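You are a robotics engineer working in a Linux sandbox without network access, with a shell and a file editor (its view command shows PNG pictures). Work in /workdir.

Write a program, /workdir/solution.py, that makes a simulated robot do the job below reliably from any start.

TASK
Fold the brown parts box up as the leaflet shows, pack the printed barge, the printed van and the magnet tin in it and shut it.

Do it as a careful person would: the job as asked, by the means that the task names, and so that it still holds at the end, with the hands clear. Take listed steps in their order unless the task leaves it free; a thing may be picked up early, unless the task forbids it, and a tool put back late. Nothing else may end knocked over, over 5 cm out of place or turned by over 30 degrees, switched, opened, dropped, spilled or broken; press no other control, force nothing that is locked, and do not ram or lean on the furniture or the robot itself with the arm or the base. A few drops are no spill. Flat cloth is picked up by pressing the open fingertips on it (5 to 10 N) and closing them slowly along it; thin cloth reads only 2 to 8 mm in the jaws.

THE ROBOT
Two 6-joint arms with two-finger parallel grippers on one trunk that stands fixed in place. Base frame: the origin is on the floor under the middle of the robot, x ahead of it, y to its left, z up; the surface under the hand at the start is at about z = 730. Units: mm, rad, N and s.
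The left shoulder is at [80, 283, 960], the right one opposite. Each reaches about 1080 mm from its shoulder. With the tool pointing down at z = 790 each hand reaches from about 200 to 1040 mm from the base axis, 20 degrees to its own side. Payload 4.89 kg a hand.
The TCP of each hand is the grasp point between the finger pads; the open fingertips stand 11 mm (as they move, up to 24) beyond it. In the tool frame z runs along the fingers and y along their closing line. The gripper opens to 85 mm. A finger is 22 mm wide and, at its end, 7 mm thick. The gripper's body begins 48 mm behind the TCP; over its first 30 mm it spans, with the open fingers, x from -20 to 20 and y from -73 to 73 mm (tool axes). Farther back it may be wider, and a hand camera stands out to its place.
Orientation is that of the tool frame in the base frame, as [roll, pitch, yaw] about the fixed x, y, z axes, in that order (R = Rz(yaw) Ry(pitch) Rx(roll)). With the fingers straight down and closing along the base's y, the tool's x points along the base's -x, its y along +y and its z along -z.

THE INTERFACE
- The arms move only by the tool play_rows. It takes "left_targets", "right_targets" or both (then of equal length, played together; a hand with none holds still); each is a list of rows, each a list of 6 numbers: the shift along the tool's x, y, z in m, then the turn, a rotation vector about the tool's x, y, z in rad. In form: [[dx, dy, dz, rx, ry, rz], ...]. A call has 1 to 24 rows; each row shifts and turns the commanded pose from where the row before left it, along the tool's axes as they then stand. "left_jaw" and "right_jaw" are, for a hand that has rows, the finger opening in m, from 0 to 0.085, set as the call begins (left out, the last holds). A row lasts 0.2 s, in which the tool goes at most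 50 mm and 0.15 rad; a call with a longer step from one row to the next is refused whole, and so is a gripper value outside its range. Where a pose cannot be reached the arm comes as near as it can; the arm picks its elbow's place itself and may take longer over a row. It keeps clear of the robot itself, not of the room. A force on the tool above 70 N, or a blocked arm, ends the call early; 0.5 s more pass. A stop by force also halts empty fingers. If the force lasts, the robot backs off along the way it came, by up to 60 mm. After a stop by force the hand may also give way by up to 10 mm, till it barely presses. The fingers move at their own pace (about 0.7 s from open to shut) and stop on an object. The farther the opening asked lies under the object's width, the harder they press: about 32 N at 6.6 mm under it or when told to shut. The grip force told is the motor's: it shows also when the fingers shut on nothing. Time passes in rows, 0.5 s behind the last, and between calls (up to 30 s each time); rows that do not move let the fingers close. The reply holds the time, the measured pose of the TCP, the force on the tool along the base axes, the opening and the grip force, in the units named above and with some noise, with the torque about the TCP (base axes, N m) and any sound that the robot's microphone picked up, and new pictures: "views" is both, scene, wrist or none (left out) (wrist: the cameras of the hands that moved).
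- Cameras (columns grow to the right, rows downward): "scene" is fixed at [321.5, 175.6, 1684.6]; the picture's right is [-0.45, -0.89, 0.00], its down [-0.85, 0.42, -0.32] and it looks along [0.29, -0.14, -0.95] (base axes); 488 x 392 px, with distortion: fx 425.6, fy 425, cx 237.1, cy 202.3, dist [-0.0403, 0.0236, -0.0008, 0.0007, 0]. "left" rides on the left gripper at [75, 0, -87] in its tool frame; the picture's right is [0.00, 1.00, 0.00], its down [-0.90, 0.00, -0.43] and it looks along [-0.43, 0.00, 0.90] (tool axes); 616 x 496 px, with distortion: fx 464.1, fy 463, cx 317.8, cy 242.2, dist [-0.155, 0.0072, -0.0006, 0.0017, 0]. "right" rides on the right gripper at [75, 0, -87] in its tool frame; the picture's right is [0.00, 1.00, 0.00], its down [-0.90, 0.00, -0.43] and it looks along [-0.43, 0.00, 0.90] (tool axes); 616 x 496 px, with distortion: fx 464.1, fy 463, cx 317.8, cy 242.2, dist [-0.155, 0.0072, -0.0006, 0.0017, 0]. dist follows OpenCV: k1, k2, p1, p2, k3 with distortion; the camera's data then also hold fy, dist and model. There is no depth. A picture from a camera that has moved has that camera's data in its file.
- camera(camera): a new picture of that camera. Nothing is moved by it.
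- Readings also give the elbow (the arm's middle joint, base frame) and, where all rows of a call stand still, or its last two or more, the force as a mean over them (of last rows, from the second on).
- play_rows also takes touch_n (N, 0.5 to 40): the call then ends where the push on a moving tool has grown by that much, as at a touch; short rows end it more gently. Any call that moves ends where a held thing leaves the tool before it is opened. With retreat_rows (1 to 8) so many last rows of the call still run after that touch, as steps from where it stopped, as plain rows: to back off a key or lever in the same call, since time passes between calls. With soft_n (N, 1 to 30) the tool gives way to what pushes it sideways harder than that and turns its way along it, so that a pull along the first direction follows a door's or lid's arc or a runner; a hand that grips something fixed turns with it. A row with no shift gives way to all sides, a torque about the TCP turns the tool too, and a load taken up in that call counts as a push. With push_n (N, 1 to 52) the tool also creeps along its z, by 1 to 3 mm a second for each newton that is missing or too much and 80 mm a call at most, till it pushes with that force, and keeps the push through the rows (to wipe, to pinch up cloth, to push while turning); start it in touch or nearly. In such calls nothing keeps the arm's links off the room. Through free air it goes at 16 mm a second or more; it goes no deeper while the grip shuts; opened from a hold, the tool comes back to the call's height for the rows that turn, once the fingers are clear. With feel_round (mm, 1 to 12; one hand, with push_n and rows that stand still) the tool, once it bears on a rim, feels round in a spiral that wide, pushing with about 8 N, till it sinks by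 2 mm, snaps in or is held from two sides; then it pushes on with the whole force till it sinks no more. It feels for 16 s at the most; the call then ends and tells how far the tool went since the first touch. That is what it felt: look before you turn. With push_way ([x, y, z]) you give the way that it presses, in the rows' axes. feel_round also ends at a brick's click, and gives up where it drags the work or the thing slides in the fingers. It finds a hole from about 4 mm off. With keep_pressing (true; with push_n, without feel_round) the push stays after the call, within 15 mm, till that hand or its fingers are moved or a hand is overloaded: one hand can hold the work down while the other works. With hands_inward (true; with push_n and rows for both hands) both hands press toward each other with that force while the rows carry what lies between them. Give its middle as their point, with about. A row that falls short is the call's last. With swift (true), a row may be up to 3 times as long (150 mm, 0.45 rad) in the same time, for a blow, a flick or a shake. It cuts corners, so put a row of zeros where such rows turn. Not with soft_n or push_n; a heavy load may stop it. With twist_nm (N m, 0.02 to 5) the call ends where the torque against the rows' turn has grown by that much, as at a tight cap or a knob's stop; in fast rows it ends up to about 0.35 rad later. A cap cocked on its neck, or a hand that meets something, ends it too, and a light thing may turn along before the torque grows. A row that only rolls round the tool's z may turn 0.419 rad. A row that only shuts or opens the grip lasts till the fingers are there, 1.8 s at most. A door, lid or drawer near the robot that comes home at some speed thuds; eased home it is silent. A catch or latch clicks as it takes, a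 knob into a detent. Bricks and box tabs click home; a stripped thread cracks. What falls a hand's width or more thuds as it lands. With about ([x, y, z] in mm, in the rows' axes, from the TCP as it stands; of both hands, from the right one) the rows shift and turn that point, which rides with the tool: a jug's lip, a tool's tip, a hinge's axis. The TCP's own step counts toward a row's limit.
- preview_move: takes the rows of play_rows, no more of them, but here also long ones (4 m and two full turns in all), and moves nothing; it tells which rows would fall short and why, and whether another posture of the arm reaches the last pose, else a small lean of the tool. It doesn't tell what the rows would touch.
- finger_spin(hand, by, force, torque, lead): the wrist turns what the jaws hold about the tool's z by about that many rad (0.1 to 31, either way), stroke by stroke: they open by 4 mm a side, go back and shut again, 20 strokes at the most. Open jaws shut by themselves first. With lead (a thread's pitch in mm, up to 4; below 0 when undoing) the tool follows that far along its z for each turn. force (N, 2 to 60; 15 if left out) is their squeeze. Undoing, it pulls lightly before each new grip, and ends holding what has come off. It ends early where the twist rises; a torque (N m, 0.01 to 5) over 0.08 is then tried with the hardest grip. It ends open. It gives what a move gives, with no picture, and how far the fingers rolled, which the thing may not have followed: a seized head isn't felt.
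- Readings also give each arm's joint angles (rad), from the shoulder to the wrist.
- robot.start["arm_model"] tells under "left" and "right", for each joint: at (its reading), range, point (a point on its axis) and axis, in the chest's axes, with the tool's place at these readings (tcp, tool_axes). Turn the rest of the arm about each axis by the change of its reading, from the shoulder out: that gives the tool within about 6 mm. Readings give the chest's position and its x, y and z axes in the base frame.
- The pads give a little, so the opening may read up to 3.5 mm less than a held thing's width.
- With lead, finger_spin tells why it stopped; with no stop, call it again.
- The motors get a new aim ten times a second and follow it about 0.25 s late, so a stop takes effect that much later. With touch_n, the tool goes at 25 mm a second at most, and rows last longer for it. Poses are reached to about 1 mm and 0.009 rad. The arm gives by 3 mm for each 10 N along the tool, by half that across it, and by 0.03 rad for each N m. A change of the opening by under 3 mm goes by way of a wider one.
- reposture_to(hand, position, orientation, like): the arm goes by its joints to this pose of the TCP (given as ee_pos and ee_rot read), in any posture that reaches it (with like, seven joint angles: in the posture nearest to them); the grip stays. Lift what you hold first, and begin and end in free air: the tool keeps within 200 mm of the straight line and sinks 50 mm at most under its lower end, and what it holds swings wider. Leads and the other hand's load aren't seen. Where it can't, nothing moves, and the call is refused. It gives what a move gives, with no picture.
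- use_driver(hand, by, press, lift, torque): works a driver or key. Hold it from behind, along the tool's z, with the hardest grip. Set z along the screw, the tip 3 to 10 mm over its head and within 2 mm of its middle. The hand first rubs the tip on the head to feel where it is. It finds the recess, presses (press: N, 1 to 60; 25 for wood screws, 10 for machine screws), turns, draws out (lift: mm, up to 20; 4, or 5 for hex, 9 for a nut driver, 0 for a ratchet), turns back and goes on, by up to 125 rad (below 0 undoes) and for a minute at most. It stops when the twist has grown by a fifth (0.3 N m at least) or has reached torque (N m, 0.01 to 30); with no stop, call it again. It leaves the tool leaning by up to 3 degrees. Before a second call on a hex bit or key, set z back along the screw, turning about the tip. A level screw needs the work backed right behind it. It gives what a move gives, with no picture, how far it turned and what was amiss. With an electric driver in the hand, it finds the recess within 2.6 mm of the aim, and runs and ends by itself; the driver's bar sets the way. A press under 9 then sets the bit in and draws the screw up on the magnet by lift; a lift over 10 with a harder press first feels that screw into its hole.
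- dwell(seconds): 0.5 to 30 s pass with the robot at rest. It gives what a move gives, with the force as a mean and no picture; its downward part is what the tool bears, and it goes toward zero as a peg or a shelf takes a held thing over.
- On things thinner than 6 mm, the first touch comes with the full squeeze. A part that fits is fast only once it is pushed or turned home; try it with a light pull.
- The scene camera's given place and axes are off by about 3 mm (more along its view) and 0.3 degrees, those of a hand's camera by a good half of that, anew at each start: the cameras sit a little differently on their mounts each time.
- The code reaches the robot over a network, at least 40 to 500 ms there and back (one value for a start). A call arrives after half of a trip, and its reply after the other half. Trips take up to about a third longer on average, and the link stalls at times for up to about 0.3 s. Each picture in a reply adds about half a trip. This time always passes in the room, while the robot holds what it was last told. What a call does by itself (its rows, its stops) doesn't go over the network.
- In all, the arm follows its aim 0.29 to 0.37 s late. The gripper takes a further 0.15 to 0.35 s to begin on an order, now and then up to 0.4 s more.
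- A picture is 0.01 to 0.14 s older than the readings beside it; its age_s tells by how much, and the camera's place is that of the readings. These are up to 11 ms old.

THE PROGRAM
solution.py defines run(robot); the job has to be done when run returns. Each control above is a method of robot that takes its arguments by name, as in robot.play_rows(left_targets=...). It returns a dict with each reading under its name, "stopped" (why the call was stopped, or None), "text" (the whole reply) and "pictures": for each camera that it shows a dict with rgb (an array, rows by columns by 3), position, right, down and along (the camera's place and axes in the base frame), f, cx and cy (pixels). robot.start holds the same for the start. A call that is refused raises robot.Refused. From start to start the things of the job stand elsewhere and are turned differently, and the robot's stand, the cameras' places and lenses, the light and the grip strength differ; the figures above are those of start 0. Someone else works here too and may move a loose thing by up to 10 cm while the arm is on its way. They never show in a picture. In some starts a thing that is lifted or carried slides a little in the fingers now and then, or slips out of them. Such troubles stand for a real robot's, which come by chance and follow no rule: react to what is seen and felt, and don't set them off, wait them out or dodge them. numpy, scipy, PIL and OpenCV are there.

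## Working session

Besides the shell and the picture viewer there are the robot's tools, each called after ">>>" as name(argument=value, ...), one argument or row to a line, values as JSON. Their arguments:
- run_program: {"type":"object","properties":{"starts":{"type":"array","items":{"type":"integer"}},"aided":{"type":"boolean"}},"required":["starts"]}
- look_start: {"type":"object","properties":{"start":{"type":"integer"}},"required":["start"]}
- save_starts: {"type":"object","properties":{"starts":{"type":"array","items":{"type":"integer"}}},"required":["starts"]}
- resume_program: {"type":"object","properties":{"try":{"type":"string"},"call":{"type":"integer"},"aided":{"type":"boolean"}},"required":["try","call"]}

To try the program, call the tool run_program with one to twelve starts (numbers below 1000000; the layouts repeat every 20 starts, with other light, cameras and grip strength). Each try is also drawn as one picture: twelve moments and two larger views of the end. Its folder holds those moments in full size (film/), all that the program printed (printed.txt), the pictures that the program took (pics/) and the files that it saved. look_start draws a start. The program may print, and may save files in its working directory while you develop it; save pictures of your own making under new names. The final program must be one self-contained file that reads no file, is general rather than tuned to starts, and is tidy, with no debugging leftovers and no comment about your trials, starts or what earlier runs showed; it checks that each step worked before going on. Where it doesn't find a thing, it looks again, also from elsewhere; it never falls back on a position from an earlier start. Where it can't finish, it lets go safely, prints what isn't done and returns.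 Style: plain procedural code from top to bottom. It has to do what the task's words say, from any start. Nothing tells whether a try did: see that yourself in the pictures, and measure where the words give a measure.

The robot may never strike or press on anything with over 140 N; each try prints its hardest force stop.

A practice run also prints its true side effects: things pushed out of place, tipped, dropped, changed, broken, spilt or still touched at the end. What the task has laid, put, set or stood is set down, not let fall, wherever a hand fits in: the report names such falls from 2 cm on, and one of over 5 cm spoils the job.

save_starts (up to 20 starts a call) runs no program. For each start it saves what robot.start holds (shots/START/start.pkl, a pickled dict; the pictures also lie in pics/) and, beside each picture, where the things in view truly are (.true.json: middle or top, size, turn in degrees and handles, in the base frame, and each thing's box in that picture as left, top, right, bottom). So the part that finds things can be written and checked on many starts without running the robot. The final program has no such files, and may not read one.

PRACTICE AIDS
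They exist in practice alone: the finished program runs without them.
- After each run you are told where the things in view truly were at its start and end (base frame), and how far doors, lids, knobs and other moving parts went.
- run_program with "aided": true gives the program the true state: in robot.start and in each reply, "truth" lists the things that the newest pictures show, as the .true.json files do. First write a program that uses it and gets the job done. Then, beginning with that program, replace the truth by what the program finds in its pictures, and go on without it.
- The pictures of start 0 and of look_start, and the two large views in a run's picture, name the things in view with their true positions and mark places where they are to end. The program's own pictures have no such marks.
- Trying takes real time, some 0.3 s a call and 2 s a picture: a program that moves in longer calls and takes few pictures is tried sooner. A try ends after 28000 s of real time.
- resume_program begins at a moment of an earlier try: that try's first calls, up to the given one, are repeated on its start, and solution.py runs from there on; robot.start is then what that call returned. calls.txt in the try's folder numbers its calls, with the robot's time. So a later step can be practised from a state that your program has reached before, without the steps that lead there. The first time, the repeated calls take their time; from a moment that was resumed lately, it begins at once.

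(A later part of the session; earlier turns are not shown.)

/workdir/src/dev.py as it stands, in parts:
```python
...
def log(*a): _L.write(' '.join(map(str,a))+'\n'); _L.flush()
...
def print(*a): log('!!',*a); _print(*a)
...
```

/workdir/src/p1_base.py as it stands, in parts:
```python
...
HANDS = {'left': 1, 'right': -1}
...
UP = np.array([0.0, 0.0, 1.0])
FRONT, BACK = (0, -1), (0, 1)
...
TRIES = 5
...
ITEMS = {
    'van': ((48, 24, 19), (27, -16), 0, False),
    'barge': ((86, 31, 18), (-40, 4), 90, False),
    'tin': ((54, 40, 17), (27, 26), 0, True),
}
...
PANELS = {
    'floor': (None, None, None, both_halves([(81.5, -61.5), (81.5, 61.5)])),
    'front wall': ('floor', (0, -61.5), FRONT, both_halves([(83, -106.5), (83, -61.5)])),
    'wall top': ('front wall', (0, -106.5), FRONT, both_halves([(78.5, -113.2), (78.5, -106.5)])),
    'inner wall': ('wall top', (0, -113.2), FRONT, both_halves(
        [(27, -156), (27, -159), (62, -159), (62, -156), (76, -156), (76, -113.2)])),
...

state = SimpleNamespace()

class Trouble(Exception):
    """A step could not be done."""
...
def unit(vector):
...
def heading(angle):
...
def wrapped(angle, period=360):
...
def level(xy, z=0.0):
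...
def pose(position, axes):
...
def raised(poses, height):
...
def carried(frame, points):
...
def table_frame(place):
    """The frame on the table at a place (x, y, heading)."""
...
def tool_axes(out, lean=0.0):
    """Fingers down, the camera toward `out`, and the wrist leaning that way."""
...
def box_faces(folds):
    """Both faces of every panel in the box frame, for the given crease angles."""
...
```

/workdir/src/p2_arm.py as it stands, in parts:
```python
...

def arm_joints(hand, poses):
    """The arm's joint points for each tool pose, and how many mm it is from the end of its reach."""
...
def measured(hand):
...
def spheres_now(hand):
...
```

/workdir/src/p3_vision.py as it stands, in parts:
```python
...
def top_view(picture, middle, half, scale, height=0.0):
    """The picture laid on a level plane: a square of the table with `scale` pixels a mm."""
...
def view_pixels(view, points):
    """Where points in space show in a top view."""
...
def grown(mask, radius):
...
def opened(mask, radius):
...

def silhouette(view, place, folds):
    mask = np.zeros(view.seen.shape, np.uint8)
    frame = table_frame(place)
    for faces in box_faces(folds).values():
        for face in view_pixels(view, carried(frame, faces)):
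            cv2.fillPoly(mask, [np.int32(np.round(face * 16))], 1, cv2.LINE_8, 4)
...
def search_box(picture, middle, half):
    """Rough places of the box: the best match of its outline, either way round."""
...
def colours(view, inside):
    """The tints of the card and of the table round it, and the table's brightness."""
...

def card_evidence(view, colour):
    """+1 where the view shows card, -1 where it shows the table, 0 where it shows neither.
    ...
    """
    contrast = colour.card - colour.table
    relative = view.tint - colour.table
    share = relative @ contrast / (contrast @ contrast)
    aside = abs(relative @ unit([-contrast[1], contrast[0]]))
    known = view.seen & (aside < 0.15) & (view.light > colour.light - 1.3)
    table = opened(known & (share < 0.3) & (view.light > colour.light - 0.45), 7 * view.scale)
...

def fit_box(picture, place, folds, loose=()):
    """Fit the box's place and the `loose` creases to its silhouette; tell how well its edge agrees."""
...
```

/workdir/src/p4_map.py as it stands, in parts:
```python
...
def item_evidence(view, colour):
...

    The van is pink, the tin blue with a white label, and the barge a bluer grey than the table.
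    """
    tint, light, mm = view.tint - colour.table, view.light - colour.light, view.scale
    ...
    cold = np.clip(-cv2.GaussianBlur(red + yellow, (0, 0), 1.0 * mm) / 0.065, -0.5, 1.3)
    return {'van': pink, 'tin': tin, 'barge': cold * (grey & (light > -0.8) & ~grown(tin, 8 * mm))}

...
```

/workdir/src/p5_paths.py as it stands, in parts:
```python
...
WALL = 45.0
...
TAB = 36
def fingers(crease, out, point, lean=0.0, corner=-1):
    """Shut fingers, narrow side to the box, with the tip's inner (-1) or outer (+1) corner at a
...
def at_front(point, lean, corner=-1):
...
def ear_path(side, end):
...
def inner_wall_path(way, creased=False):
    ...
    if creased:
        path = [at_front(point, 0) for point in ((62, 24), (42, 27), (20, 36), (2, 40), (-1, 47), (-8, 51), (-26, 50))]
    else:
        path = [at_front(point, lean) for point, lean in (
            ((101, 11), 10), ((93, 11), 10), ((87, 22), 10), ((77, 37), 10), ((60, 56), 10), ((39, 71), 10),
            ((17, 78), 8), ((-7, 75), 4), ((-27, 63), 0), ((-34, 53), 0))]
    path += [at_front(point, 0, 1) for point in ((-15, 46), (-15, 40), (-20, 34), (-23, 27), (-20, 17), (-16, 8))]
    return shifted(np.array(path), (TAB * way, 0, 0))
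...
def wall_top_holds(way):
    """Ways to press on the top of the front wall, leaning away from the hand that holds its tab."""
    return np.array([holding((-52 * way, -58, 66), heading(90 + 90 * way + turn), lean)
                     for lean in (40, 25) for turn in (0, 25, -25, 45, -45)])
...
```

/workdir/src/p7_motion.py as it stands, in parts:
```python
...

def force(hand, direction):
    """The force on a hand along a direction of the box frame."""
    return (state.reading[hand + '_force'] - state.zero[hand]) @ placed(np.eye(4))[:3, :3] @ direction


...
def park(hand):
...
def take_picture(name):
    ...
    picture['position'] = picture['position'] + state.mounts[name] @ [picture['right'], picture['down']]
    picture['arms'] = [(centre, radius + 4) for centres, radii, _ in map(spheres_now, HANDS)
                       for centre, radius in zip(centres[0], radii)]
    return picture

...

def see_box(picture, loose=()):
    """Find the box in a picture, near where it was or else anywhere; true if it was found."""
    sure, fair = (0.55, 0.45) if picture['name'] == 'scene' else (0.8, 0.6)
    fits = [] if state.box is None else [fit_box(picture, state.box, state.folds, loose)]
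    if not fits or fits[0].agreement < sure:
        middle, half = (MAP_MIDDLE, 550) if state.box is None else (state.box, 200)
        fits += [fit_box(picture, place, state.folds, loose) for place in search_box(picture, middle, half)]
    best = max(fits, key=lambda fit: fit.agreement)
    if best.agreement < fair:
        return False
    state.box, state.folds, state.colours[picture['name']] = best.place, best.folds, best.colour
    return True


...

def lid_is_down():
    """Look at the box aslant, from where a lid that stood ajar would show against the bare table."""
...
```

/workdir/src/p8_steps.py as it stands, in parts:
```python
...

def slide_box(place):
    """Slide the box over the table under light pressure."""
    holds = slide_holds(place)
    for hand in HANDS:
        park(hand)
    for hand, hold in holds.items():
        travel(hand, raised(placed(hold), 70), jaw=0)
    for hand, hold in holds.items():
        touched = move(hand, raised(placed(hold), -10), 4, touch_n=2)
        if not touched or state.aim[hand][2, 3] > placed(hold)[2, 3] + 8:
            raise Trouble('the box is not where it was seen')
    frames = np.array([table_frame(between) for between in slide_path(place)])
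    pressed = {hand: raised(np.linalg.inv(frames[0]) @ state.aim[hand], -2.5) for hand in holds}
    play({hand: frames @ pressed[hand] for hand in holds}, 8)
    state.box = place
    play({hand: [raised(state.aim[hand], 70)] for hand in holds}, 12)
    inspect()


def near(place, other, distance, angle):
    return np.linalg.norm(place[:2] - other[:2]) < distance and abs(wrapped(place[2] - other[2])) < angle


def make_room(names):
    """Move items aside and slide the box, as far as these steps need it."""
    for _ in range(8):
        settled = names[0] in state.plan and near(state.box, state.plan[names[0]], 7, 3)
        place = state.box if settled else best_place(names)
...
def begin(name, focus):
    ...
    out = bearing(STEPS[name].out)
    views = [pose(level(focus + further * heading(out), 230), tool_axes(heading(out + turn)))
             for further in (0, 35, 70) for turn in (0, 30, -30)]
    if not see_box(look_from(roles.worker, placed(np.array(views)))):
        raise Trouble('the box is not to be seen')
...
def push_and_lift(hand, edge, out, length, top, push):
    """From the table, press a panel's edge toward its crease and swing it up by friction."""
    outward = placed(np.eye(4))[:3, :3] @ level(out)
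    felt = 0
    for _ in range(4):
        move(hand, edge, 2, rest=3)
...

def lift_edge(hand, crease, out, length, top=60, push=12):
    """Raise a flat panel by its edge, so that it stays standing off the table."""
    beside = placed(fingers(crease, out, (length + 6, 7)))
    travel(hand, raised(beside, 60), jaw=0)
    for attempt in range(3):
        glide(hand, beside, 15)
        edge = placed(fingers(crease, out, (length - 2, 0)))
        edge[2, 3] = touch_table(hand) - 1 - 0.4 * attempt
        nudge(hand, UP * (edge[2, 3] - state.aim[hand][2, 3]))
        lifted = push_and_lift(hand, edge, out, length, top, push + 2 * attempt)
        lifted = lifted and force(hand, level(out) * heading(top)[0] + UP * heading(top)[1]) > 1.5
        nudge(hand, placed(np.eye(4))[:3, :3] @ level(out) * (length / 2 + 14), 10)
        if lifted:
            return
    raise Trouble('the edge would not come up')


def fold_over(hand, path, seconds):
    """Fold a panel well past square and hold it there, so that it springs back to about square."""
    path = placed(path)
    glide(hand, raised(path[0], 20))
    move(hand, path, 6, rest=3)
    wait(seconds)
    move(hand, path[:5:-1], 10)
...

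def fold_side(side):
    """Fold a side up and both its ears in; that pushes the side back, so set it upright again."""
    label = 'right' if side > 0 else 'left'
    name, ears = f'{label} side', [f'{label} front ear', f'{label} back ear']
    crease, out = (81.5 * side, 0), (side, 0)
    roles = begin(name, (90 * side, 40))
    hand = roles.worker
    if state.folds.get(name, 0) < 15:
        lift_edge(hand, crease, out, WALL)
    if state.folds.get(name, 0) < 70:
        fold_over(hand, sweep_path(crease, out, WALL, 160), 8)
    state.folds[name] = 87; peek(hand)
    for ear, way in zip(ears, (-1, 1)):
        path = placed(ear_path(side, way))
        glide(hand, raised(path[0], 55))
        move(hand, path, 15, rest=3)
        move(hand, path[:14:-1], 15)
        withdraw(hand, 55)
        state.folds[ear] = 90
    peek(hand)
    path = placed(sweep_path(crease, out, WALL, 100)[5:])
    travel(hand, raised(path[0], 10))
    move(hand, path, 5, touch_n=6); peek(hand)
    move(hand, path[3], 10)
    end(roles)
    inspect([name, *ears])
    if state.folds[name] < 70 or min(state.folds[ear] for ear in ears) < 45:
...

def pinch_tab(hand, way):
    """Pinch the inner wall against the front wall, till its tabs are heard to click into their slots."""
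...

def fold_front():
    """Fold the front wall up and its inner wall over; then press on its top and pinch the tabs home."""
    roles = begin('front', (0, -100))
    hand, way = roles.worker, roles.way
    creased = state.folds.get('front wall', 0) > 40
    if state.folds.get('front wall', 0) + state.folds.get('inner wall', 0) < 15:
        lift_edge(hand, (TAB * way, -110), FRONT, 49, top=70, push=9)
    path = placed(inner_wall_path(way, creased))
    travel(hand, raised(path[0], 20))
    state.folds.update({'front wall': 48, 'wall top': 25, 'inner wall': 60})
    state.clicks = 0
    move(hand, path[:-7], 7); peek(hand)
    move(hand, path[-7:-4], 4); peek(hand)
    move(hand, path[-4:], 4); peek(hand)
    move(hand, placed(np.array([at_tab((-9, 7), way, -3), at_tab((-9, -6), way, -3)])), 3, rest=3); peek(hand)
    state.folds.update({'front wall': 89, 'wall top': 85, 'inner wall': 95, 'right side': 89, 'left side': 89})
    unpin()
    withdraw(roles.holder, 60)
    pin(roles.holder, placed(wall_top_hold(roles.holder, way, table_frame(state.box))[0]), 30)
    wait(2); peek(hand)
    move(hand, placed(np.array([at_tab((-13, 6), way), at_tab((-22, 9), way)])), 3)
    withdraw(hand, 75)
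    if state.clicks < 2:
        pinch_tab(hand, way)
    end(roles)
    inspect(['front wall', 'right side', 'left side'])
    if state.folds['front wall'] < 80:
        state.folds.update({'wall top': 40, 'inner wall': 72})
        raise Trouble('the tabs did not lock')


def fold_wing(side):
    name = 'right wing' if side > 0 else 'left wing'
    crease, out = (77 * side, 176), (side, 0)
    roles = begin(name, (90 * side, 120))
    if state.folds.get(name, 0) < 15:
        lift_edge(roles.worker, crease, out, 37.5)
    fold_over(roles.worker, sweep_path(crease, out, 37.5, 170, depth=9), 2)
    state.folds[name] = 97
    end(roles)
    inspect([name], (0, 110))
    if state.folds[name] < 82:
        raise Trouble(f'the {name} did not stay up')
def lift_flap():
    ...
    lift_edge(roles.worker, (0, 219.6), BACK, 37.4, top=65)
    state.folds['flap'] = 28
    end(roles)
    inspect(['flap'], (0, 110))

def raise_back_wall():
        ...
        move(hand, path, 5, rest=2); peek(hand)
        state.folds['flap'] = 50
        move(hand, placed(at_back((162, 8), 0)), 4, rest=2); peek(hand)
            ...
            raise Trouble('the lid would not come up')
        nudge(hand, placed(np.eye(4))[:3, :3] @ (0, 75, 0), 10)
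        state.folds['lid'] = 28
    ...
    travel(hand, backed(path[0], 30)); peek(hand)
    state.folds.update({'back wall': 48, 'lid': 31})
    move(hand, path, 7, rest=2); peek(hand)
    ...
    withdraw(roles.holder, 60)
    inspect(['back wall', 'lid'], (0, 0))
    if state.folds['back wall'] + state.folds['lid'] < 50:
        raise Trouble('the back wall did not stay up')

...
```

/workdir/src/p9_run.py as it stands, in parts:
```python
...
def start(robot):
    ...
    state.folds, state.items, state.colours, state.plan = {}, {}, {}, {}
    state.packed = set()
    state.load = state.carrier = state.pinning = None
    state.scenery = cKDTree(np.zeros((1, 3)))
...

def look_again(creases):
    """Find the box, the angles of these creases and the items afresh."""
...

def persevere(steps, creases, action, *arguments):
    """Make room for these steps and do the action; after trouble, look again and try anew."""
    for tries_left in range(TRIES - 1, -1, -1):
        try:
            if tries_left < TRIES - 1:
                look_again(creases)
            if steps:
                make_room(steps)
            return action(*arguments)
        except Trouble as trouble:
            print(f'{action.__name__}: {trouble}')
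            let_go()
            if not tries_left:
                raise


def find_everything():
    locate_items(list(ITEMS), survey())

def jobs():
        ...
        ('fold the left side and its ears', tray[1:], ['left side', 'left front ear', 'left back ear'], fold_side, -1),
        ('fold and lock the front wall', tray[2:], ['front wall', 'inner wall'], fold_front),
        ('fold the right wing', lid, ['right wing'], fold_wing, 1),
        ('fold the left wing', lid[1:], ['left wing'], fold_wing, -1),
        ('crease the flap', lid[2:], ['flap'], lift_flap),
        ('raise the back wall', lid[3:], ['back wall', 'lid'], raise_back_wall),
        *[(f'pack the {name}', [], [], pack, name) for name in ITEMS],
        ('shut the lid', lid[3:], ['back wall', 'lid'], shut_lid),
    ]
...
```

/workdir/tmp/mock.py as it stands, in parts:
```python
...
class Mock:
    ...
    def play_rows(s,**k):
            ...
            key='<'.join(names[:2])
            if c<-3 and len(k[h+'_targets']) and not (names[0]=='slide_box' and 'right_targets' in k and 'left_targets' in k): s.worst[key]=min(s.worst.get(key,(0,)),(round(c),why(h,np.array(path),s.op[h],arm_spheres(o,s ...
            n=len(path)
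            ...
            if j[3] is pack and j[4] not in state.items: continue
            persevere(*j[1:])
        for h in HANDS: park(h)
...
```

View /workdir/runs/038_start15/film.png

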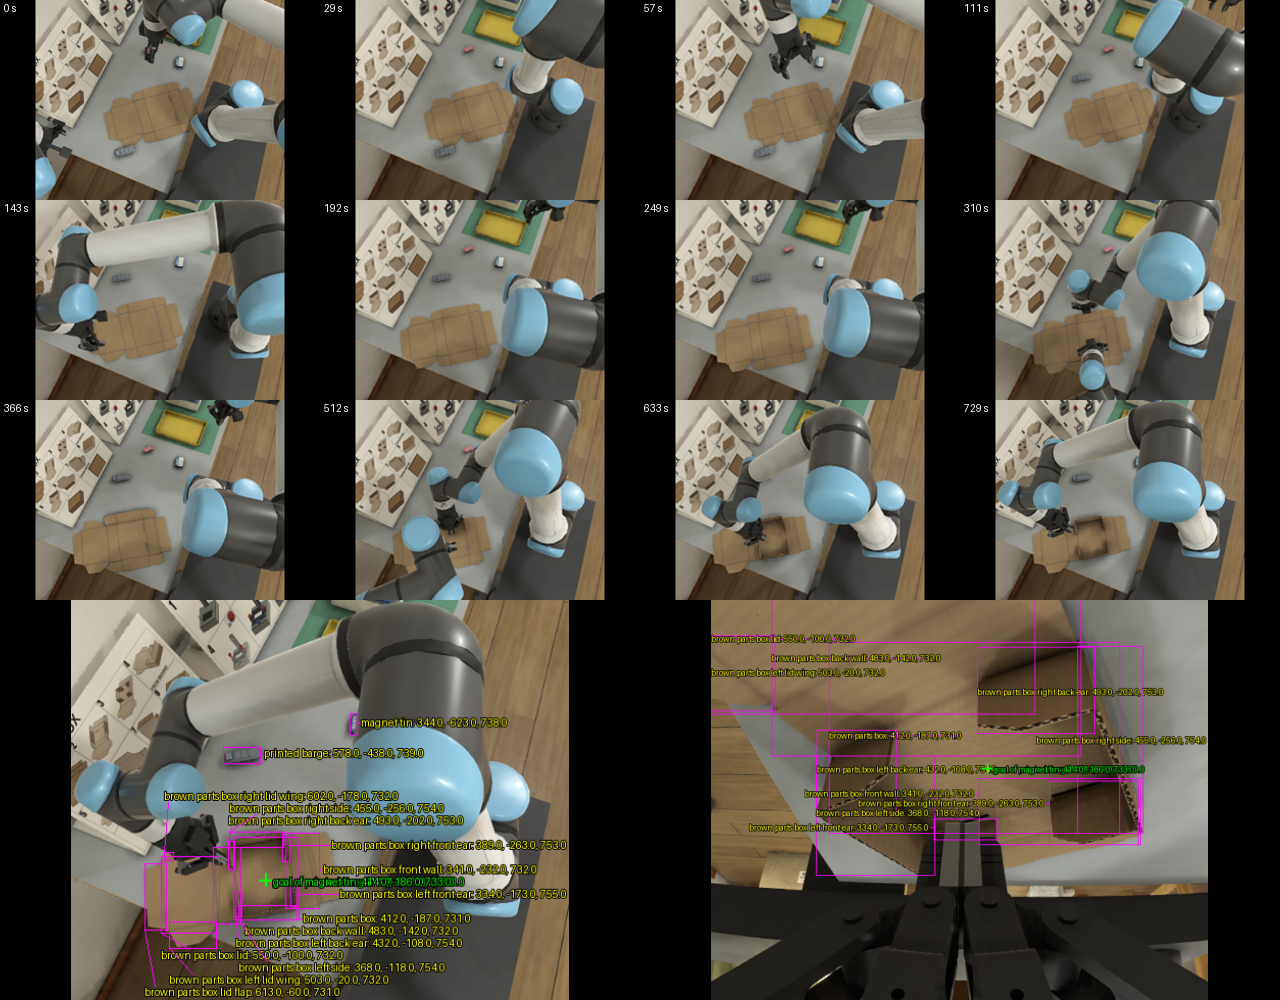

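```bash
cd /workdir && cp -r src tmp/src_038 && python3 - <<'E'
import re
def sub(f,a,b,n=1):
    s=open(f).read(); assert s.count(a)>=1,(f,a); assert n==0 or s.count(a)==n,(f,a,s.count(a)); open(f,'w').write(s.replace(a,b))
f='src/p3_vision.py'
s=open(f).read()
s=s[:s.index('def fit_box(')]+'''def climb(score, values, strides, toll):
    """Improve values by ever shorter strides, each of which has to gain more than its toll."""
    best = score(values)
    for size in (6, 3, 1.5, 0.7, 0.3):
        improved = True
        while improved:
            improved = False
            for stride in np.vstack([strides, -strides]) * size:
                trial = score(values + stride)
                if trial > best + toll * size:
                    values, best, improved = values + stride, trial, True
    return values


def fit_box(picture, place, folds, loose=()):
    """Fit the box to its silhouette, and tell how well its edge agrees.

    The place comes from the firm part of the outline.  The `loose` creases then keep their angles
    unless the picture speaks against them; a half raised lid or flap is always fitted.
    """
    near = picture['position'][2] < state.table + 700
    view = top_view(picture, carried(table_frame(place), (0, 50, 0)), 270, 1.0 if near else 0.6)
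    colour = colours(view, silhouette(view, place, folds))
    if colour is None or (colour.card - colour.table).sum() < 0.2:
        return SimpleNamespace(place=place, folds=folds, agreement=0.0)
    evidence = card_evidence(view, colour)
    springy = [name for name in ('lid', 'flap') if 0 < folds.get(name, 0) < 60][:1]
    names = [*loose, *(name for name in springy if name not in loose)]
    angles = expected = np.array([folds.get(name, 0) for name in names], float)
    tolls = np.array([200 * (name not in springy) for name in names]) * view.scale ** 2
    turns = np.eye(len(names))
    strides = np.diag([1, 1, 0.35])
    strides[2, :2] = heading(place[2]) * 0.3

    def outline(place, angles):
        return silhouette(view, place, {**folds, **dict(zip(names, angles))})

    def merit(angles):
        return evidence[outline(place, angles)].sum() - tolls @ np.minimum(abs(angles - expected) / 8, 1)

    for _ in range(2 if names else 1):
        inside, firm = outline(place, angles), evidence.copy()
        for turn in np.vstack([turns, -turns]) * 8:
            firm[grown(opened(outline(place, angles + turn) != inside, 1), 8 * view.scale)] = 0
        place = climb(lambda trial: firm[outline(trial, angles)].sum(), np.array(place, float), strides, 2)
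        choices = [[angle, *range(0, 91, 18 if name in loose else 91)] for name, angle in zip(names, expected)]
        angles = climb(merit, max(np.array(list(product(*choices))), key=merit), 2 * turns, 12)
    inside = outline(place, angles)
    within = evidence[grown(inside, -1 * view.scale) & ~grown(inside, -5 * view.scale)]
    beyond = evidence[grown(inside, 5 * view.scale) & ~grown(inside, 1 * view.scale)]
    agreement = (within.sum() - beyond.sum()) / (abs(within).sum() + abs(beyond).sum() + 200)
    return SimpleNamespace(place=place, folds={**folds, **dict(zip(names, angles))},
                           agreement=agreement, colour=colour)


'''
open(f,'w').write(s)
sub(f,'''def card_evidence(view, colour):''','''def card_share(view, colour):
    """How far each pixel's tint lies from the table's (0) toward the card's (1), and how far aside."""
    contrast = colour.card - colour.table
    relative = view.tint - colour.table
    return relative @ contrast / (contrast @ contrast), abs(relative @ unit([-contrast[1], contrast[0]]))


def card_evidence(view, colour):''')
sub(f,'''    contrast = colour.card - colour.table
    relative = view.tint - colour.table
    share = relative @ contrast / (contrast @ contrast)
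    aside = abs(relative @ unit([-contrast[1], contrast[0]]))
    known''','''    share, aside = card_share(view, colour)
    known''')
sub(f,'''def silhouette(view, place, folds):
    mask = np.zeros(view.seen.shape, np.uint8)
    frame = table_frame(place)
    for faces in box_faces(folds).values():
        for face in view_pixels(view, carried(frame, faces)):''','''def silhouette(view, place, folds, panels=PANELS):
    mask = np.zeros(view.seen.shape, np.uint8)
    frame, faces = table_frame(place), box_faces(folds)
    for name in panels:
        for face in view_pixels(view, carried(frame, faces[name])):''')
f='src/p4_map.py'
sub(f,'''    The van is pink, the tin blue with a white label, and the barge a bluer grey than the table.
''','''    The van is pink, the tin blue with a white label, and the barge a bluer grey than the table;
    on the box's floor, any grey will do.
''')
sub(f,'''    return {'van': pink, 'tin': tin, 'barge': cold * (grey & (light > -0.8) & ~grown(tin, 8 * mm))}''',
'''    barge = np.where(silhouette(view, state.box, state.folds, ['floor']),
                     lit & ~pink & (card_share(view, colour)[0] < 0.5), cold * (grey & (light > -0.8)))
    return {'van': pink, 'tin': tin, 'barge': barge * ~grown(tin, 8 * mm)}''')
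f='src/p7_motion.py'
sub(f,'''    picture['arms'] = [(centre, radius + 4) for centres, radii, _ in map(spheres_now, HANDS)
                       for centre, radius in zip(centres[0], radii)]
''','''    picture['arms'] = []
    for hand in HANDS:
        centres, radii, _ = spheres_now(hand)
        in_view = FINGER_SPHERES if hand == name and opening(hand) > 60 else slice(None)
        picture['arms'] += zip(centres[0, in_view], radii[in_view] + 3)
''')
sub('src/p2_arm.py','''def arm_joints(''','''FINGER_SPHERES = slice(5, 13)


def arm_joints(''')
sub(f,'''        fits += [fit_box(picture, place, state.folds, loose) for place in search_box(picture, middle, half)]
    best = max(fits, key=lambda fit: fit.agreement)
    if best.agreement < fair:
        return False
''','''        fits += [fit_box(picture, place, state.folds, loose) for place in search_box(picture, middle, half)
                 if not state.folds or abs(wrapped(place[2] - state.box[2])) < 90]
    best = max(fits, key=lambda fit: fit.agreement)
    if best.agreement < fair:
        return False
    move_box(best.place)
''')
sub(f,'''    state.box, state.folds, state.colours[picture['name']] = best.place, best.folds, best.colour
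''','''    state.folds, state.colours[picture['name']] = best.folds, best.colour
''')
sub(f,'''def see_box(''','''def move_box(place):
    """Note a new place of the box, and with it of all that is packed."""
    for name in state.packed:
        shift = table_frame(place) @ np.linalg.inv(table_frame(state.box))
        x, y, _ = carried(shift, level(state.items[name]))
        state.items[name] = np.array([x, y, state.items[name][2] + place[2] - state.box[2]])
    state.box = place


def see_box(''')
sub(f,'''def lid_is_down():''','''def confirm(creases, focus=(0, 40), slack=15):
    """See that these creases have stayed as they were folded."""
    folded = {name: state.folds[name] for name in creases}
    inspect(creases, focus)
    for name, angle in folded.items():
        if state.folds[name] < angle - slack:
            raise Trouble(f'the {name} did not stay folded')
    state.folds.update(folded)


def lid_is_down():''')
E
cat > tmp/t4.py <<'E'
exec(open('/workdir/tmp/off.py').read())
from multiprocessing import Pool
NOM={'right side': 91, 'right front ear': 89, 'right back ear': 88, 'left side': 91, 'left front ear': 89, 'left back ear': 88, 'front wall': 89, 'wall top': 86, 'inner wall': 93, 'right wing': 96, 'left wing': 96, 'flap': 51, 'lid': 26, 'back wall': 47}
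K=list(NOM)
LO={2:K[:3],3:K[3:6],4:['front wall'],5:['right wing'],6:['left wing'],7:['flap'],8:['back wall']}
def nominal(s):
    fin='inspect' in s.who and s.call in DONE[s.run]
    j=s.job+fin
    n={1:0,2:3,3:6,4:9,5:10,6:11,7:12}.get(j,14)
    f={k:NOM[k] for k in K[:n]}
    if n==12: f['flap']=28
    return j,f,LO.get(j,[]) if fin else []
DONE={}
runs=[r.split('/')[-1] for r in sorted(glob.glob('/workdir/runs/038_*'))]+['036_start2']
for r in runs: DONE[r]={int(l.split()[-1]) for l in open(f'/workdir/runs/{r}/log.txt') if 'CHECKPOINT' in l}
DONE['038_start20'].add(73);DONE['038_start18'].add(102);DONE['038_start19'].add(90);DONE['038_start9'].add(163)
def work(s):
    p=picture_of(s); j,f,lo=nominal(s)
    p['arms']=[(c,r-1) for c,r in (p['arms'][5:13] if s.jaw>60 else p['arms'])]
    t=time.time(); a=fit_box(p,s.true+(2,-2,0.7),f,lo); t=time.time()-t
    R=table_frame(s.true)[:2,:2]
    return s,j,a.agreement,np.r_[(a.place-s.true)[:2]@R,(a.place-s.true)[2]],{k:round(v) for k,v in a.folds.items() if v!=f[k]},lo,t
if __name__=='__main__':
    S=[s for r in runs for s in shots(r) if s.cam!='scene' and s.job<11 and (s.call in DONE[r] or s.job>=7 and r!='038_start3')]
    with Pool(2) as P:
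        for s,j,a,e,f,lo,t in P.map(work,S):
            print(s.run[9:],s.call,'j%d'%j,s.who.split('<')[-1][:3],'%.2f'%a,e,f or '',s.folds.get('flap','') if j==7 else '','%.1fs'%t if t>1.5 else '',end=' | ')
E
python3 tmp/t4.py | tr -s ' '
```

```text
14 69 j2 ins 0.95 [-1.2 0.5 -0.6] {'right side': 92} | 14 110 j3 ins 0.95 [-1.5 1. -0.5] {'left side': 93} | 14 155 j4 ins 0.94 [-0.9 1. 0.2] {'front wall': 90} | 14 218 j5 ins 0.92 [-1.9 0.7 -0.6] {'right wing': 97} | 14 244 j6 ins 0.91 [-1.2 0.7 -0.4] {'left wing': 97} | 14 265 j7 ins 0.93 [-0.4 1.3 -0.2] {'flap': 4} 31.0 | 14 271 j7 rai 0.93 [ 0.2 -2.7 -0.4] {'flap': 0} 31.0 | 14 298 j8 ins 0.92 [-0.8 1.6 0.1] {'lid': 27, 'back wall': 48} | 14 313 j8 ins 0.92 [-0.5 1.6 0.4] {'lid': 27} | 14 317 j8 ins 0.61 [-1.1 3.7 2.3] {'lid': 28} | 15 155 j2 ins 0.92 [ 0.5 -1.2 0.3] {'right side': 93} | 15 199 j3 ins 0.90 [-0.8 -1.6 0.8] {'left side': 92} | 16 80 j2 ins 0.94 [ 0.2 -2.1 -0.1] {'right side': 92} | 16 123 j3 ins 0.93 [-0.1 -1.7 0. ] {'left side': 90} | 16 174 j4 ins 0.93 [-0.1 -3.4 0.2] {'front wall': 91} | 16 227 j5 ins 0.91 [ 0.3 -2.3 -0.5] {'right wing': 98} | 16 254 j6 ins 0.89 [ 0.5 -1.2 0. ] {'left wing': 99} | 16 275 j7 ins 0.91 [ 0.6 -2.2 0. ] {'flap': 0} 31.0 | 16 282 j7 rai 0.75 [-2.2 3.5 -0.4] {'flap': 0} 31.0 | 16 308 j8 ins 0.95 [ 0.4 -1.5 0. ] {'lid': 32, 'back wall': 45} | 16 321 j9 ins 0.87 [ 0.7 -1.6 -0.6] {'lid': 30} | 16 335 j10 ins 0.92 [ 0.7 -1.5 -0.1] {'lid': 30} | 16 347 j11 ins 0.89 [ 0.6 -1.4 -0.4] {'lid': 30} | 18 59 j2 ins 0.96 [0.9 0.8 0.4] {'right side': 93} | 18 102 j3 ins 0.90 [-0.1 0.4 0.5] {'left side': 93} | 19 90 j2 ins 0.93 [-0.3 -1.3 -0.1] | 19 158 j2 ins 0.94 [ 0.3 -0.2 0.4] | 20 73 j2 ins 0.90 [-0. 0.1 -0.4] {'right side': 92} | 3 90 j2 ins 0.96 [-0.1 1.8 0.9] {'right side': 92} |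 3 146 j3 ins 0.92 [-0.8 2.6 0.5] {'left side': 91} | 3 192 j4 ins 0.94 [-0.3 1. -0.2] | 3 246 j5 ins 0.92 [-0.2 1.6 -0.1] | 3 273 j6 ins 0.93 [ 0.4 1. -0.1] {'left wing': 98} | 3 295 j7 ins 0.94 [ 0.1 1.7 -0.6] {'flap': 0} 31.0 | 3 329 j8 ins 0.91 [-0.2 3. 0.5] {'lid': 27, 'back wall': 48} | 3 345 j9 ins 0.83 [-0.7 2.1 1.5] {'lid': 27} | 4 82 j2 ins 0.89 [-0.9 -1.8 -0.5] {'right side': 93} | 4 131 j3 ins 0.82 [-3. -0.1 0.2] {'left side': 96} | 7 85 j2 ins 0.92 [-0.6 0.4 -0.2] {'right side': 94} | 7 128 j3 ins 0.91 [-1.3 1. 0.4] {'left side': 93} | 7 178 j4 ins 0.89 [-1.4 0.1 0.2] {'front wall': 90} | 7 219 j5 ins 0.90 [-0.9 1.1 0.3] {'right wing': 98} | 7 246 j6 ins 0.90 [-0.5 1. 0.9] {'left wing': 102} | 7 268 j7 ins 0.88 [-1.5 1. 0.2] {'flap': 3} 30.0 | 7 274 j7 rai 0.67 [ 1.3 -0.8 0.7] {'flap': 0} 30.0 | 7 302 j8 ins 0.92 [-0.8 1. -0.4] | 7 306 j8 ins 0.86 [-1.4 1.3 -0.4] | 7 310 j8 ins 0.88 [-0.7 2. 0.2] | 9 106 j2 ins 0.96 [ 0.8 -1.1 0.1] {'right side': 92} | 9 163 j3 ins 0.82 [-0.7 0.1 -0.2] {'left side': 94} | 2 92 j2 ins 0.97 [-0.8 -0.2 0.2] {'right side': 81} | 2 129 j3 ins 0.81 [-1.5 -0.1 0.2] {'left side': 80} | 2 173 j4 ins 0.96 [-1.7 -0.5 0.7] {'front wall': 91} | 2 207 j5 ins 0.94 [-0.9 0.5 0.3] | 2 234 j6 ins 0.93 [-0.6 -0.2 0.4] | 2 255 j7 ins 0.94 [-1.4 0.3 0.5] {'flap': -1} 30.0 | 2 261 j7 rai 0.83 [-1.2 0.7 0.5] {'flap': 0} 30.0 | 2 280 j8 ins 0.95 [-1.9 1. 0.5] {'lid': 27, 'back wall': 48} | 2 293 j9 ins 0.94 [-1.7 0.3 0.2] {'lid': 28} | 2 309 j10 ins 0.95 [-1.6 0.6 0.3] {'lid': 28} | 2 323 j11 ins 0.96 [-1.4 0.6 0.2] {'lid': 28} | 
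```

```bash
cd /workdir && cat > tmp/t5.py <<'E'
import glob,re,numpy as np
np.set_printoptions(suppress=True,precision=1,linewidth=200)
R={}
for run in sorted(glob.glob('runs/03[68]_*')):
    L=open(run+'/log.txt').read().split('\n')
    for i,l in enumerate(L):
        if 'push_and_lift' in l:
            p,f=[np.array(x.split(),float) for x in re.findall(r'\[([^\]]*)\]',l)[:2]]
            if p[2]>40:
                k=l.split()[2].split('<')[-1] if 'raise' not in l else 'lid'
                o=abs(f[0]) if k in('fold_side','fold_wing') else abs(f[1])
                R.setdefault(k,[]).append('%.1f,%.1f'%(o,f[2]))
for k,v in R.items(): print(k,*v)
E
python3 tmp/t5.py; for s in 7 9; do grep -c "pick<" runs/038_start$s/log.txt; grep "pick<" runs/038_start$s/log.txt | grep CAM | cut -c1-80;  grep -A1 "CAM.*pick<" runs/038_start$s/log.txt | grep ITEMS; done
```

```text
fold_side 5.7,3.2 6.1,2.8 7.7,6.2 8.7,6.9 6.0,3.5 6.1,5.3 8.1,6.9 9.2,8.2 3.3,-0.1 4.7,1.1 6.0,5.5 6.0,3.5 9.1,8.2 8.6,7.2 9.1,9.2 5.9,2.2 7.8,6.7 7.9,7.5 8.2,5.8 4.7,2.3 7.9,6.9 6.0,3.8 7.4,5.6 9.7,7.9 6.8,5.4
fold_front 5.0,6.3 3.0,2.2 4.9,3.9 5.9,6.9 6.1,7.0 6.2,8.0 4.1,2.8 5.5,7.7
fold_wing 10.0,10.1 6.3,3.4 6.6,5.3 11.9,10.0 7.3,5.1 6.4,3.1 6.7,4.6 5.5,2.0 11.3,8.8 5.2,3.0 7.8,7.0 5.7,4.4
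lift_flap 7.9,8.8 4.2,2.0 5.4,5.3 6.2,5.0 4.7,3.1 7.7,7.5
lid 1.8,0.4 2.8,3.0 0.1,-0.3 2.3,3.0 2.2,1.5 0.7,2.2 1.8,1.2
0
5
109 CAM right pick<shift_item<make_room rbe=90 rfe=88
   ITEMS ['tin'] tin (array([-0.1,  1.2]), 0)
```

```bash
cd /workdir && cat > tmp/sub.py <<'E'
def sub(f,a,b,n=1):
    f='/workdir/src/'+f if '/' not in f else f
    import glob; f=glob.glob(f+'*')[0]
    s=open(f).read(); assert s.count(a)>=1,(f,a); assert n==0 or s.count(a)==n,(f,a,s.count(a)); open(f,'w').write(s.replace(a,b))
def swap(f,name,text):
    """replace top-level def"""
    import glob,re; f=glob.glob('/workdir/src/'+f+'*')[0]; s=open(f).read()
    i=s.index('def '+name+'('); m=re.search(r'\n\n\n(?=\S)',s[i:]); j=i+m.start() if m else len(s.rstrip('\n'))
    open(f,'w').write(s[:i]+text.strip('\n')+s[j:])
E
python3 - <<'E'
exec(open('/workdir/tmp/sub.py').read())
sub('p3',"a half raised lid or flap is always fitted","a half raised lid is always fitted")
sub('p3',"""    springy = [name for name in ('lid', 'flap') if 0 < folds.get(name, 0) < 60][:1]
""","""    springy = ['lid'] if 0 < folds.get('lid', 0) < 60 else []
""")
sub('p3',"""        choices = [[angle, *range(0, 91, 18 if name in loose else 91)] for name, angle in zip(names, expected)]
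""","""        choices = [[angle, *(range(0, 91, 18) if name in loose else ())] for name, angle in zip(names, expected)]
""")
sub('p7','''def see_box(picture, loose=()):
    """Find the box in a picture, near where it was or else anywhere; true if it was found."""
''','''def see_box(picture, loose=()):
    """Find the box in a picture, near where it was or else anywhere; true if it was found."""
    loose = loose or state.unsure
''')
sub('p5',"((-15, 46), (-15, 40), (-20, 34), (-23, 27), (-20, 17), (-16, 8))","((-15, 46), (-15, 40), (-20, 34), (-23, 27), (-23, 16), (-22, 5))")
sub('p5',"""        path = [at_front(point, 0) for point in ((62, 24), (42, 27), (20, 36), (2, 40), (-1, 47), (-8, 51), (-26, 50))]
    else:
        path = [at_front(point, lean) for point, lean in (
            ((101, 11), 10), ((93, 11), 10), ((87, 22), 10), ((77, 37), 10), ((60, 56), 10), ((39, 71), 10),
            ((17, 78), 8), ((-7, 75), 4), ((-27, 63), 0), ((-34, 53), 0))]
""","""        start = (((62, 24), 10), ((42, 27), 10), ((20, 36), 10), ((4, 41), 10), ((2, 47), 10), ((-3, 49), 10),
                 ((-15, 49), 6), ((-28, 47), 0))
    else:
        start = (((101, 11), 10), ((93, 11), 10), ((87, 22), 10), ((77, 37), 10), ((60, 56), 10), ((39, 71), 10),
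                 ((17, 78), 8), ((-7, 75), 4), ((-27, 63), 0), ((-34, 53), 0))
    path = [at_front(point, lean) for point, lean in start]
""")
sub('p5',"(-52 * way, -58, 66)","(-52 * way, -55.5, 66)")
swap('p8','slide_box','''
def slide_box(place):
    """Slide the box over the table under light pressure.  It lags, so the fingers go a little farther."""
    change = place - state.box
    beyond = place + change * min(0.6, 20 / np.linalg.norm(change * (1, 1, 2.5)))
    goal = beyond if slide_holds(beyond) else place
    holds = slide_holds(goal)
    for hand in HANDS:
        park(hand)
    for hand, hold in holds.items():
        travel(hand, raised(placed(hold), 70), jaw=0)
    for hand, hold in holds.items():
        touched = move(hand, raised(placed(hold), -10), 4, touch_n=2)
        if not touched or state.aim[hand][2, 3] > placed(hold)[2, 3] + 8:
            raise Trouble('the box is not where it was seen')
    frames = np.array([table_frame(between) for between in slide_path(goal)])
    pressed = {hand: raised(np.linalg.inv(frames[0]) @ state.aim[hand], -2.5) for hand in holds}
    play({hand: frames @ pressed[hand] for hand in holds}, 8)
    move_box(place)
    play({hand: [raised(state.aim[hand], 70)] for hand in holds}, 12)
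    inspect()
''')
sub('p8',"    for _ in range(8):\n        settled","    for _ in range(12):\n        settled")
sub('p8','''    views = [pose(level(focus + further * heading(out), 230), tool_axes(heading(out + turn)))
             for further in (0, 35, 70) for turn in (0, 30, -30)]
''','''    views = [pose(level(focus + further * heading(out), height), tool_axes(heading(out + turn)))
             for height, further, turn in product((230, 170, 120), (0, 35, 70, -35), (0, 30, -30, 60, -60))]
''')
sub('p8','''    outward = placed(np.eye(4))[:3, :3] @ level(out)
    felt = 0
''','''    outward = box_way(level(out))
    felt = 0
''')
sub('p7','''def force(hand, direction):
    """The force on a hand along a direction of the box frame."""
    return (state.reading[hand + '_force'] - state.zero[hand]) @ placed(np.eye(4))[:3, :3] @ direction
''','''def box_way(direction):
    """A direction of the box frame in the base frame."""
    return table_frame(state.box)[:3, :3] @ direction


def force(hand, direction):
    """The force on a hand along a direction of the box frame."""
    return (state.reading[hand + '_force'] - state.zero[hand]) @ box_way(direction)
''')
swap('p8','lift_edge','''
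def lift_edge(hand, crease, out, length, top=60, push=12):
    """Raise a flat panel by its edge, so that it stays standing off the table.

    That has worked if the edge still bears on the fingers at the top, or if they pass under it.
    """
    beside = placed(fingers(crease, out, (length + 6, 7)))
    travel(hand, raised(beside, 60), jaw=0)
    for attempt in range(3):
        glide(hand, beside, 15)
        edge, table = placed(fingers(crease, out, (length - 2, 0))), touch_table(hand)
        edge[2, 3] = table - 1 - 0.4 * attempt
        nudge(hand, UP * (edge[2, 3] - table))
        if push_and_lift(hand, edge, out, length, top, push + 2 * attempt):
            lifted = np.hypot(force(hand, level(out)), force(hand, UP)) > 1.8
        else:
            lifted = measured(hand)[2, 3] < table + 0.8
        nudge(hand, box_way(level(out) * 6 + UP * 6), 2)
        nudge(hand, box_way(level(out) * (length / 2 + 8)), 10)
        if lifted:
            return
    raise Trouble('the edge would not come up')
''')
swap('p8','fold_side','''
def fold_side(side):
    """Fold a side up and both its ears in; that pushes the side back, so set it upright again."""
    label = 'right' if side > 0 else 'left'
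    name, ears = f'{label} side', [f'{label} front ear', f'{label} back ear']
    crease, out = (81.5 * side, 0), (side, 0)
    roles = begin(name, (90 * side, 40))
    hand = roles.worker
    if state.folds.get(name, 0) < 70:
        lift_edge(hand, crease, out, WALL)
        fold_over(hand, sweep_path(crease, out, WALL, 160), 8)
    state.folds[name] = 91
    for ear, way in zip(ears, (-1, 1)):
        path = placed(ear_path(side, way))
        travel(hand, raised(path[0], 55))
        move(hand, path, 15, rest=3)
        move(hand, path[:14:-1], 15)
        withdraw(hand, 55)
        state.folds[ear] = 89
    path = placed(sweep_path(crease, out, WALL, 100)[5:])
    travel(hand, raised(path[0], 10))
    move(hand, path, 5, touch_n=6)
    move(hand, path[3], 10)
    end(roles)
    confirm([name, *ears], (0, 10))
''')
swap('p8','pinch_tab','''
def push_tab(hand, way):
    """Push the inner wall upright, rising so that its tabs do not dig in, and stand on the floor by it."""
    path = [at_tab((-21, 4), way), at_tab((-9, 12), way, -3), at_tab((-9, -6), way, -3)]
    for _ in range(4):
        move(hand, placed(np.array(path)), 3, rest=3)
        if force(hand, level(BACK)) < 14:
            return
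    raise Trouble('the inner wall jams')


def pinch_tab(hand, way):
    """Pinch the inner wall against the front wall, hard and lightly by turns, till both tabs click home."""
    travel(hand, raised(placed(astride_tab(way)), 70), jaw=32)
    if move(hand, placed(astride_tab(way)), 5, touch_n=8):
        raise Trouble('the jaws do not go over the front wall')
    for width in (14, 0, 15, 10.5) * 5:
        if state.clicks < 2:
            move(hand, state.aim[hand], rest=6, jaw=width)
    move(hand, state.aim[hand], rest=4, jaw=24)
''')
swap('p8','fold_front','''
def fold_front():
    """Fold the front wall up and its inner wall over; then press on its top and pinch the tabs home."""
    if state.folds.get('front wall', 0) > 82:
        state.folds.update(LOCKED_FRONT)
        return
    roles = begin('front', (0, -100))
    hand, way = roles.worker, roles.way
    creased = state.folds.get('front wall', 0) > 35
    if not creased:
        lift_edge(hand, (TAB * way, -110), FRONT, 49, top=70, push=9)
    path = placed(inner_wall_path(way, creased))
    travel(hand, raised(path[0], 20))
    state.folds.update(SPRUNG_FRONT)
    state.clicks = 0
    move(hand, path[:-7], 4 if creased else 7); peek(hand)
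    move(hand, path[-7:-4], 4); peek(hand)
    move(hand, path[-4:], 4); peek(hand)
    push_tab(hand, way); peek(hand)
    state.folds.update(LOCKED_FRONT)
    unpin()
    withdraw(roles.holder, 60)
    pin(roles.holder, placed(wall_top_hold(roles.holder, way, table_frame(state.box))[0]), 30)
    wait(2); peek(hand)
    move(hand, placed(np.array([at_tab((-13, 6), way), at_tab((-22, 9), way)])), 3)
    withdraw(hand, 75)
    if state.clicks < 2:
        pinch_tab(hand, way)
    end(roles)
    confirm(['front wall'], (0, 10), slack=7)
''')
sub('p1','''state = SimpleNamespace()''','''LOCKED_FRONT = {'front wall': 89, 'wall top': 86, 'inner wall': 93}
SPRUNG_FRONT = {'front wall': 50, 'wall top': 45, 'inner wall': 55}

state = SimpleNamespace()''')
swap('p8','fold_wing','''
def fold_wing(side):
    name = 'right wing' if side > 0 else 'left wing'
    crease, out = (77 * side, 176), (side, 0)
    roles = begin(name, (90 * side, 120))
    lift_edge(roles.worker, crease, out, 37.5)
    fold_over(roles.worker, sweep_path(crease, out, 37.5, 170, depth=9), 2)
    state.folds[name] = 96
    end(roles)
    confirm([name], (0, 110))
''')
sub('p8','''    state.folds['flap'] = 28
    end(roles)
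    inspect(['flap'], (0, 110))''','''    state.folds['flap'] = 30
    end(roles)
    inspect(focus=(0, 110))''')
sub('p8',"state.folds['flap'] = 50","state.folds['flap'] = 51")
sub('p8',"nudge(hand, placed(np.eye(4))[:3, :3] @ (0, 75, 0), 10)","nudge(hand, box_way((0, 75, 0)), 10)")
sub('p8',"{'back wall': 48, 'lid': 31}","{'back wall': 47, 'lid': 27}")
sub('p8','''    inspect(['back wall', 'lid'], (0, 0))
    if state.folds['back wall'] + state.folds['lid'] < 50:
        raise Trouble('the back wall did not stay up')''','''    confirm(['back wall'], (0, 0))''')
swap('p8','pack','''
def pack(*names):
    """Put these items in their places in the box, and see that they lie there."""
    for name in names:
        if name not in state.packed:
            here = state.items[name]
            if not in_box(here) and plan_carry(name, here, here, True).room < 0:
                shift_item(name, free_spot(name, keep_out(['lid'], state.box)))
            shift_item(name, place_in_box(name))
            state.packed.add(name)
    seen = note_items(inspect(focus=(0, 0)), names, state.box, 150, 1.0, 0.5)
    state.packed = {name for name in seen if clear_of_the_walls(name, state.items[name])}
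    for name in set(names) - state.packed:
        raise Trouble(f'the {name} is not in its place')
''')
swap('p9','look_again','''
def look_again():
    """Find the box, the angles of the unsure creases and the loose items afresh."""
    if state.items:
        for hand in HANDS:
            park(hand)
        scene, folds = take_picture('scene'), state.folds
        see_box(scene)
        state.folds = folds
        inspect()
        locate_items([name for name in ITEMS if name not in state.packed], scene)
''')
swap('p9','persevere','''
def persevere(steps, creases, action, *arguments):
    """Make room for these steps and do the action; after trouble, look again and try anew."""
    state.unsure = []
    for attempt in range(1, TRIES + 1):
        try:
            if attempt > 1:
                look_again()
            if steps:
                make_room(steps)
            return action(*arguments)
        except Trouble as trouble:
            print(f'{action.__name__}: {trouble}')
            state.unsure = creases
            let_go()
            if attempt == TRIES:
                raise
''')
sub('p9',"['front wall', 'inner wall'], fold_front","list(LOCKED_FRONT), fold_front")
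sub('p9',"lid[2:], ['flap'], lift_flap","lid[2:], [], lift_flap")
sub('p9',"*[(f'pack the {name}', [], [], pack, name) for name in ITEMS],","*[(f'pack the {name}', [], [], pack, *list(ITEMS)[:count]) for count, name in enumerate(ITEMS, 1)],")
sub('p9',"lid[3:], ['back wall', 'lid'], shut_lid","lid[3:], ['back wall', 'lid', 'flap'], shut_lid")
sub('p9',"    state.packed = set()\n","    state.packed, state.unsure = set(), []\n")
E
cat tmp/mock.sh; ls tmp/*.py; wc -l tmp/mock.py; cat tmp/mock.py | head -80
```

```text
cd /workdir; (OMP_NUM_THREADS=1 python3 tmp/mock.py "${1:-range(0,20,2)}" > tmp/m0.txt 2>&1 & OMP_NUM_THREADS=1 python3 tmp/mock.py "${2:-range(1,20,2)}" > tmp/m1.txt 2>&1; wait); cat tmp/m0.txt tmp/m1.txt | grep -v "^{" | sort -n | cut -c1-420
tmp/lay.py
tmp/mo.py
tmp/mock.py
tmp/mont.py
tmp/off.py
tmp/sub.py
tmp/t1.py
tmp/t10.py
tmp/t2.py
tmp/t3.py
tmp/t4.py
tmp/t5.py
tmp/t6.py
tmp/t9.py
tmp/vis.py
81 tmp/mock.py
# kinematic mock: python3 tmp/mock.py A B
exec(open('/workdir/tmp/off.py').read().replace('def start(k)','def start0(k)').replace('pic,T=start(k)','pic,T=start0(k)'))
import traceback
def peek(*a): pass
def why(h,path,op,other):
    C,R,sp=arm_spheres(h,path,op); a=arm_joints(h,path)
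    bar=np.linalg.norm(np.maximum(C[...,[0,2]]-[160,800],0),axis=-1)-R; sc=state.scenery.query(C)[0]-R-4
    ot=(np.linalg.norm(C[:,:,None]-other[0][0],axis=-1)-R[:,None]-other[1]).min(2)
    v={'reach':sp.min(),'bar':bar.min(),'scen':sc.min(),'arm':ot.min()}; k=min(v,key=v.get)
    ex={'reach':'spin%.0f'%abs(a.spin).max(),'bar':bar.min(0).argmin(),'scen':sc.min(0).argmin(),'arm':ot.min(0).argmin()}[k]
    return f'{h[0]} {k} {ex} at {np.round(path[-1][:3,3])} {CUR[0]}'
class Mock:
    class Refused(Exception): pass
    def __init__(s,st): s.start=st; s.t=0; s.n=0; s.op={h:85. for h in HANDS}; state.reading=st; s.P={h:measured(h) for h in HANDS}; s.worst={}
    def rd(s,stopped=None):
        r={'stopped':stopped,'text':'','clock':s.t}; s.n+=1
        for h in HANDS: r.update({h+'_ee_pos':s.P[h][:3,3].copy(),h+'_ee_rot':Rotation.from_matrix(s.P[h][:3,:3]).as_euler('xyz'),h+'_force':np.zeros(3),h+'_opening':s.op[h]})
        return r
    def dwell(s,seconds): s.t+=seconds; return s.rd()
    def play_rows(s,**k):
        fr=sys._getframe(1); names=[]
        while fr: names.append(fr.f_code.co_name); fr=fr.f_back
        names=[n for n in names if n not in('play','move','nudge','glide')]; stopped=None
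        for h in HANDS:
            if h+'_targets' not in k: continue
            if h+'_jaw' in k:
                assert 0<=k[h+'_jaw']<=0.085; s.op[h]=k[h+'_jaw']*1000
                if names[0]=='pick' and s.op[h]==0: s.op[h]=sys._getframe(3).f_locals['width']
            path=[]
            for r in k[h+'_targets']:
                assert np.linalg.norm(r[:3])<=0.05 and np.linalg.norm(r[3:])<=0.15
                s.P[h]=s.P[h]@pose(np.array(r[:3])*1000,Rotation.from_rotvec(r[3:]).as_matrix()); path.append(s.P[h])
            if 'push_n' in k: s.P[h]=raised(s.P[h],-8)
            o=OTHER[h]; c=clearance(h,np.array(path),s.op[h],[state.scenery],arm_spheres(o,s.P[o][None],s.op[o])).min()
            key='<'.join(names[:2])
            if c<-3 and len(k[h+'_targets']) and not (names[0]=='slide_box' and 'right_targets' in k and 'left_targets' in k): s.worst[key]=min(s.worst.get(key,(0,)),(round(c),why(h,np.array(path),s.op[h],arm_spheres(o,s.P[o][None],s.op[o]))))
            n=len(path)
            if 'touch_n' in k and names[0] in('touch_table','slide_box','set_down'):
                stopped='touch'; s.P[h]=raised(s.P[h],{'touch_table':4,'slide_box':8,'set_down':4}[names[0]])
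        s.t+=n*0.2+0.8; TIME[names[0]]=TIME.get(names[0],0)+n*0.2+0.8
        return s.rd(stopped)
CUR=[None]; TIME={}
_pick=pick
def pick(name,goal): CUR[0]=name; return _pick(name,goal)
take_picture=lambda name:{'name':name}
see_box=lambda *a:True
note_items=lambda p,names,*a:set(names)
force=lambda *a:50
top_view=top_view
_lid=lid_is_down
def lid_is_down():
    try: _lid()
    except KeyError: pass
    return True
_mr=best_place
def best_place(n):
    r=_mr(n)
    if np.any(r!=state.box): EV.append('slide%s'%np.round(r-state.box))
    return r
_si=shift_item
def shift_item(n,g):
    if not in_box(g): EV.append('%s%s'%(n,np.round(g-state.items[n])[:2]))
    _si(n,g)
KS=eval(sys.argv[1])
if __name__=='__main__':
  for k in KS:
    st=pickle.load(open(f'/workdir/shots/{k}/start.pkl','rb')); m=Mock(st); start(m); EV=[]; t0=time.time()
    pic,T=setup(k); state.items={n:np.array([*T[x]['centre'][:2],T[x]['yaw']]) for n,x in NAMES.items() if x in T}
    for name in state.items:
        spot = np.int32((state.items[name][:2] - MAP_MIDDLE + MAP_HALF) * CELL)
        state.bare |= cv2.circle(np.zeros(state.bare.shape, np.uint8), spot, int(45 * CELL), 1, -1) > 0
    finish_map(); TRIES=1; res='ok'
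    try:
        for h in HANDS: glide(h,raised(state.aim[h],max(0,1050-state.aim[h][2,3])),jaw=0); park(h)
        for j in jobs()[1:]:
            if j[3] is pack and j[4] not in state.items: continue
            persevere(*j[1:])
        for h in HANDS: park(h)
    except Trouble as e: res='FAIL %s: %s'%(j[0],traceback.format_exc().split('\n')[-9:-1:2])
    print(k,res,'%ds %d calls'%(m.t,m.n),EV,m.worst,'%.0fs'%(time.time()-t0),flush=True)
```

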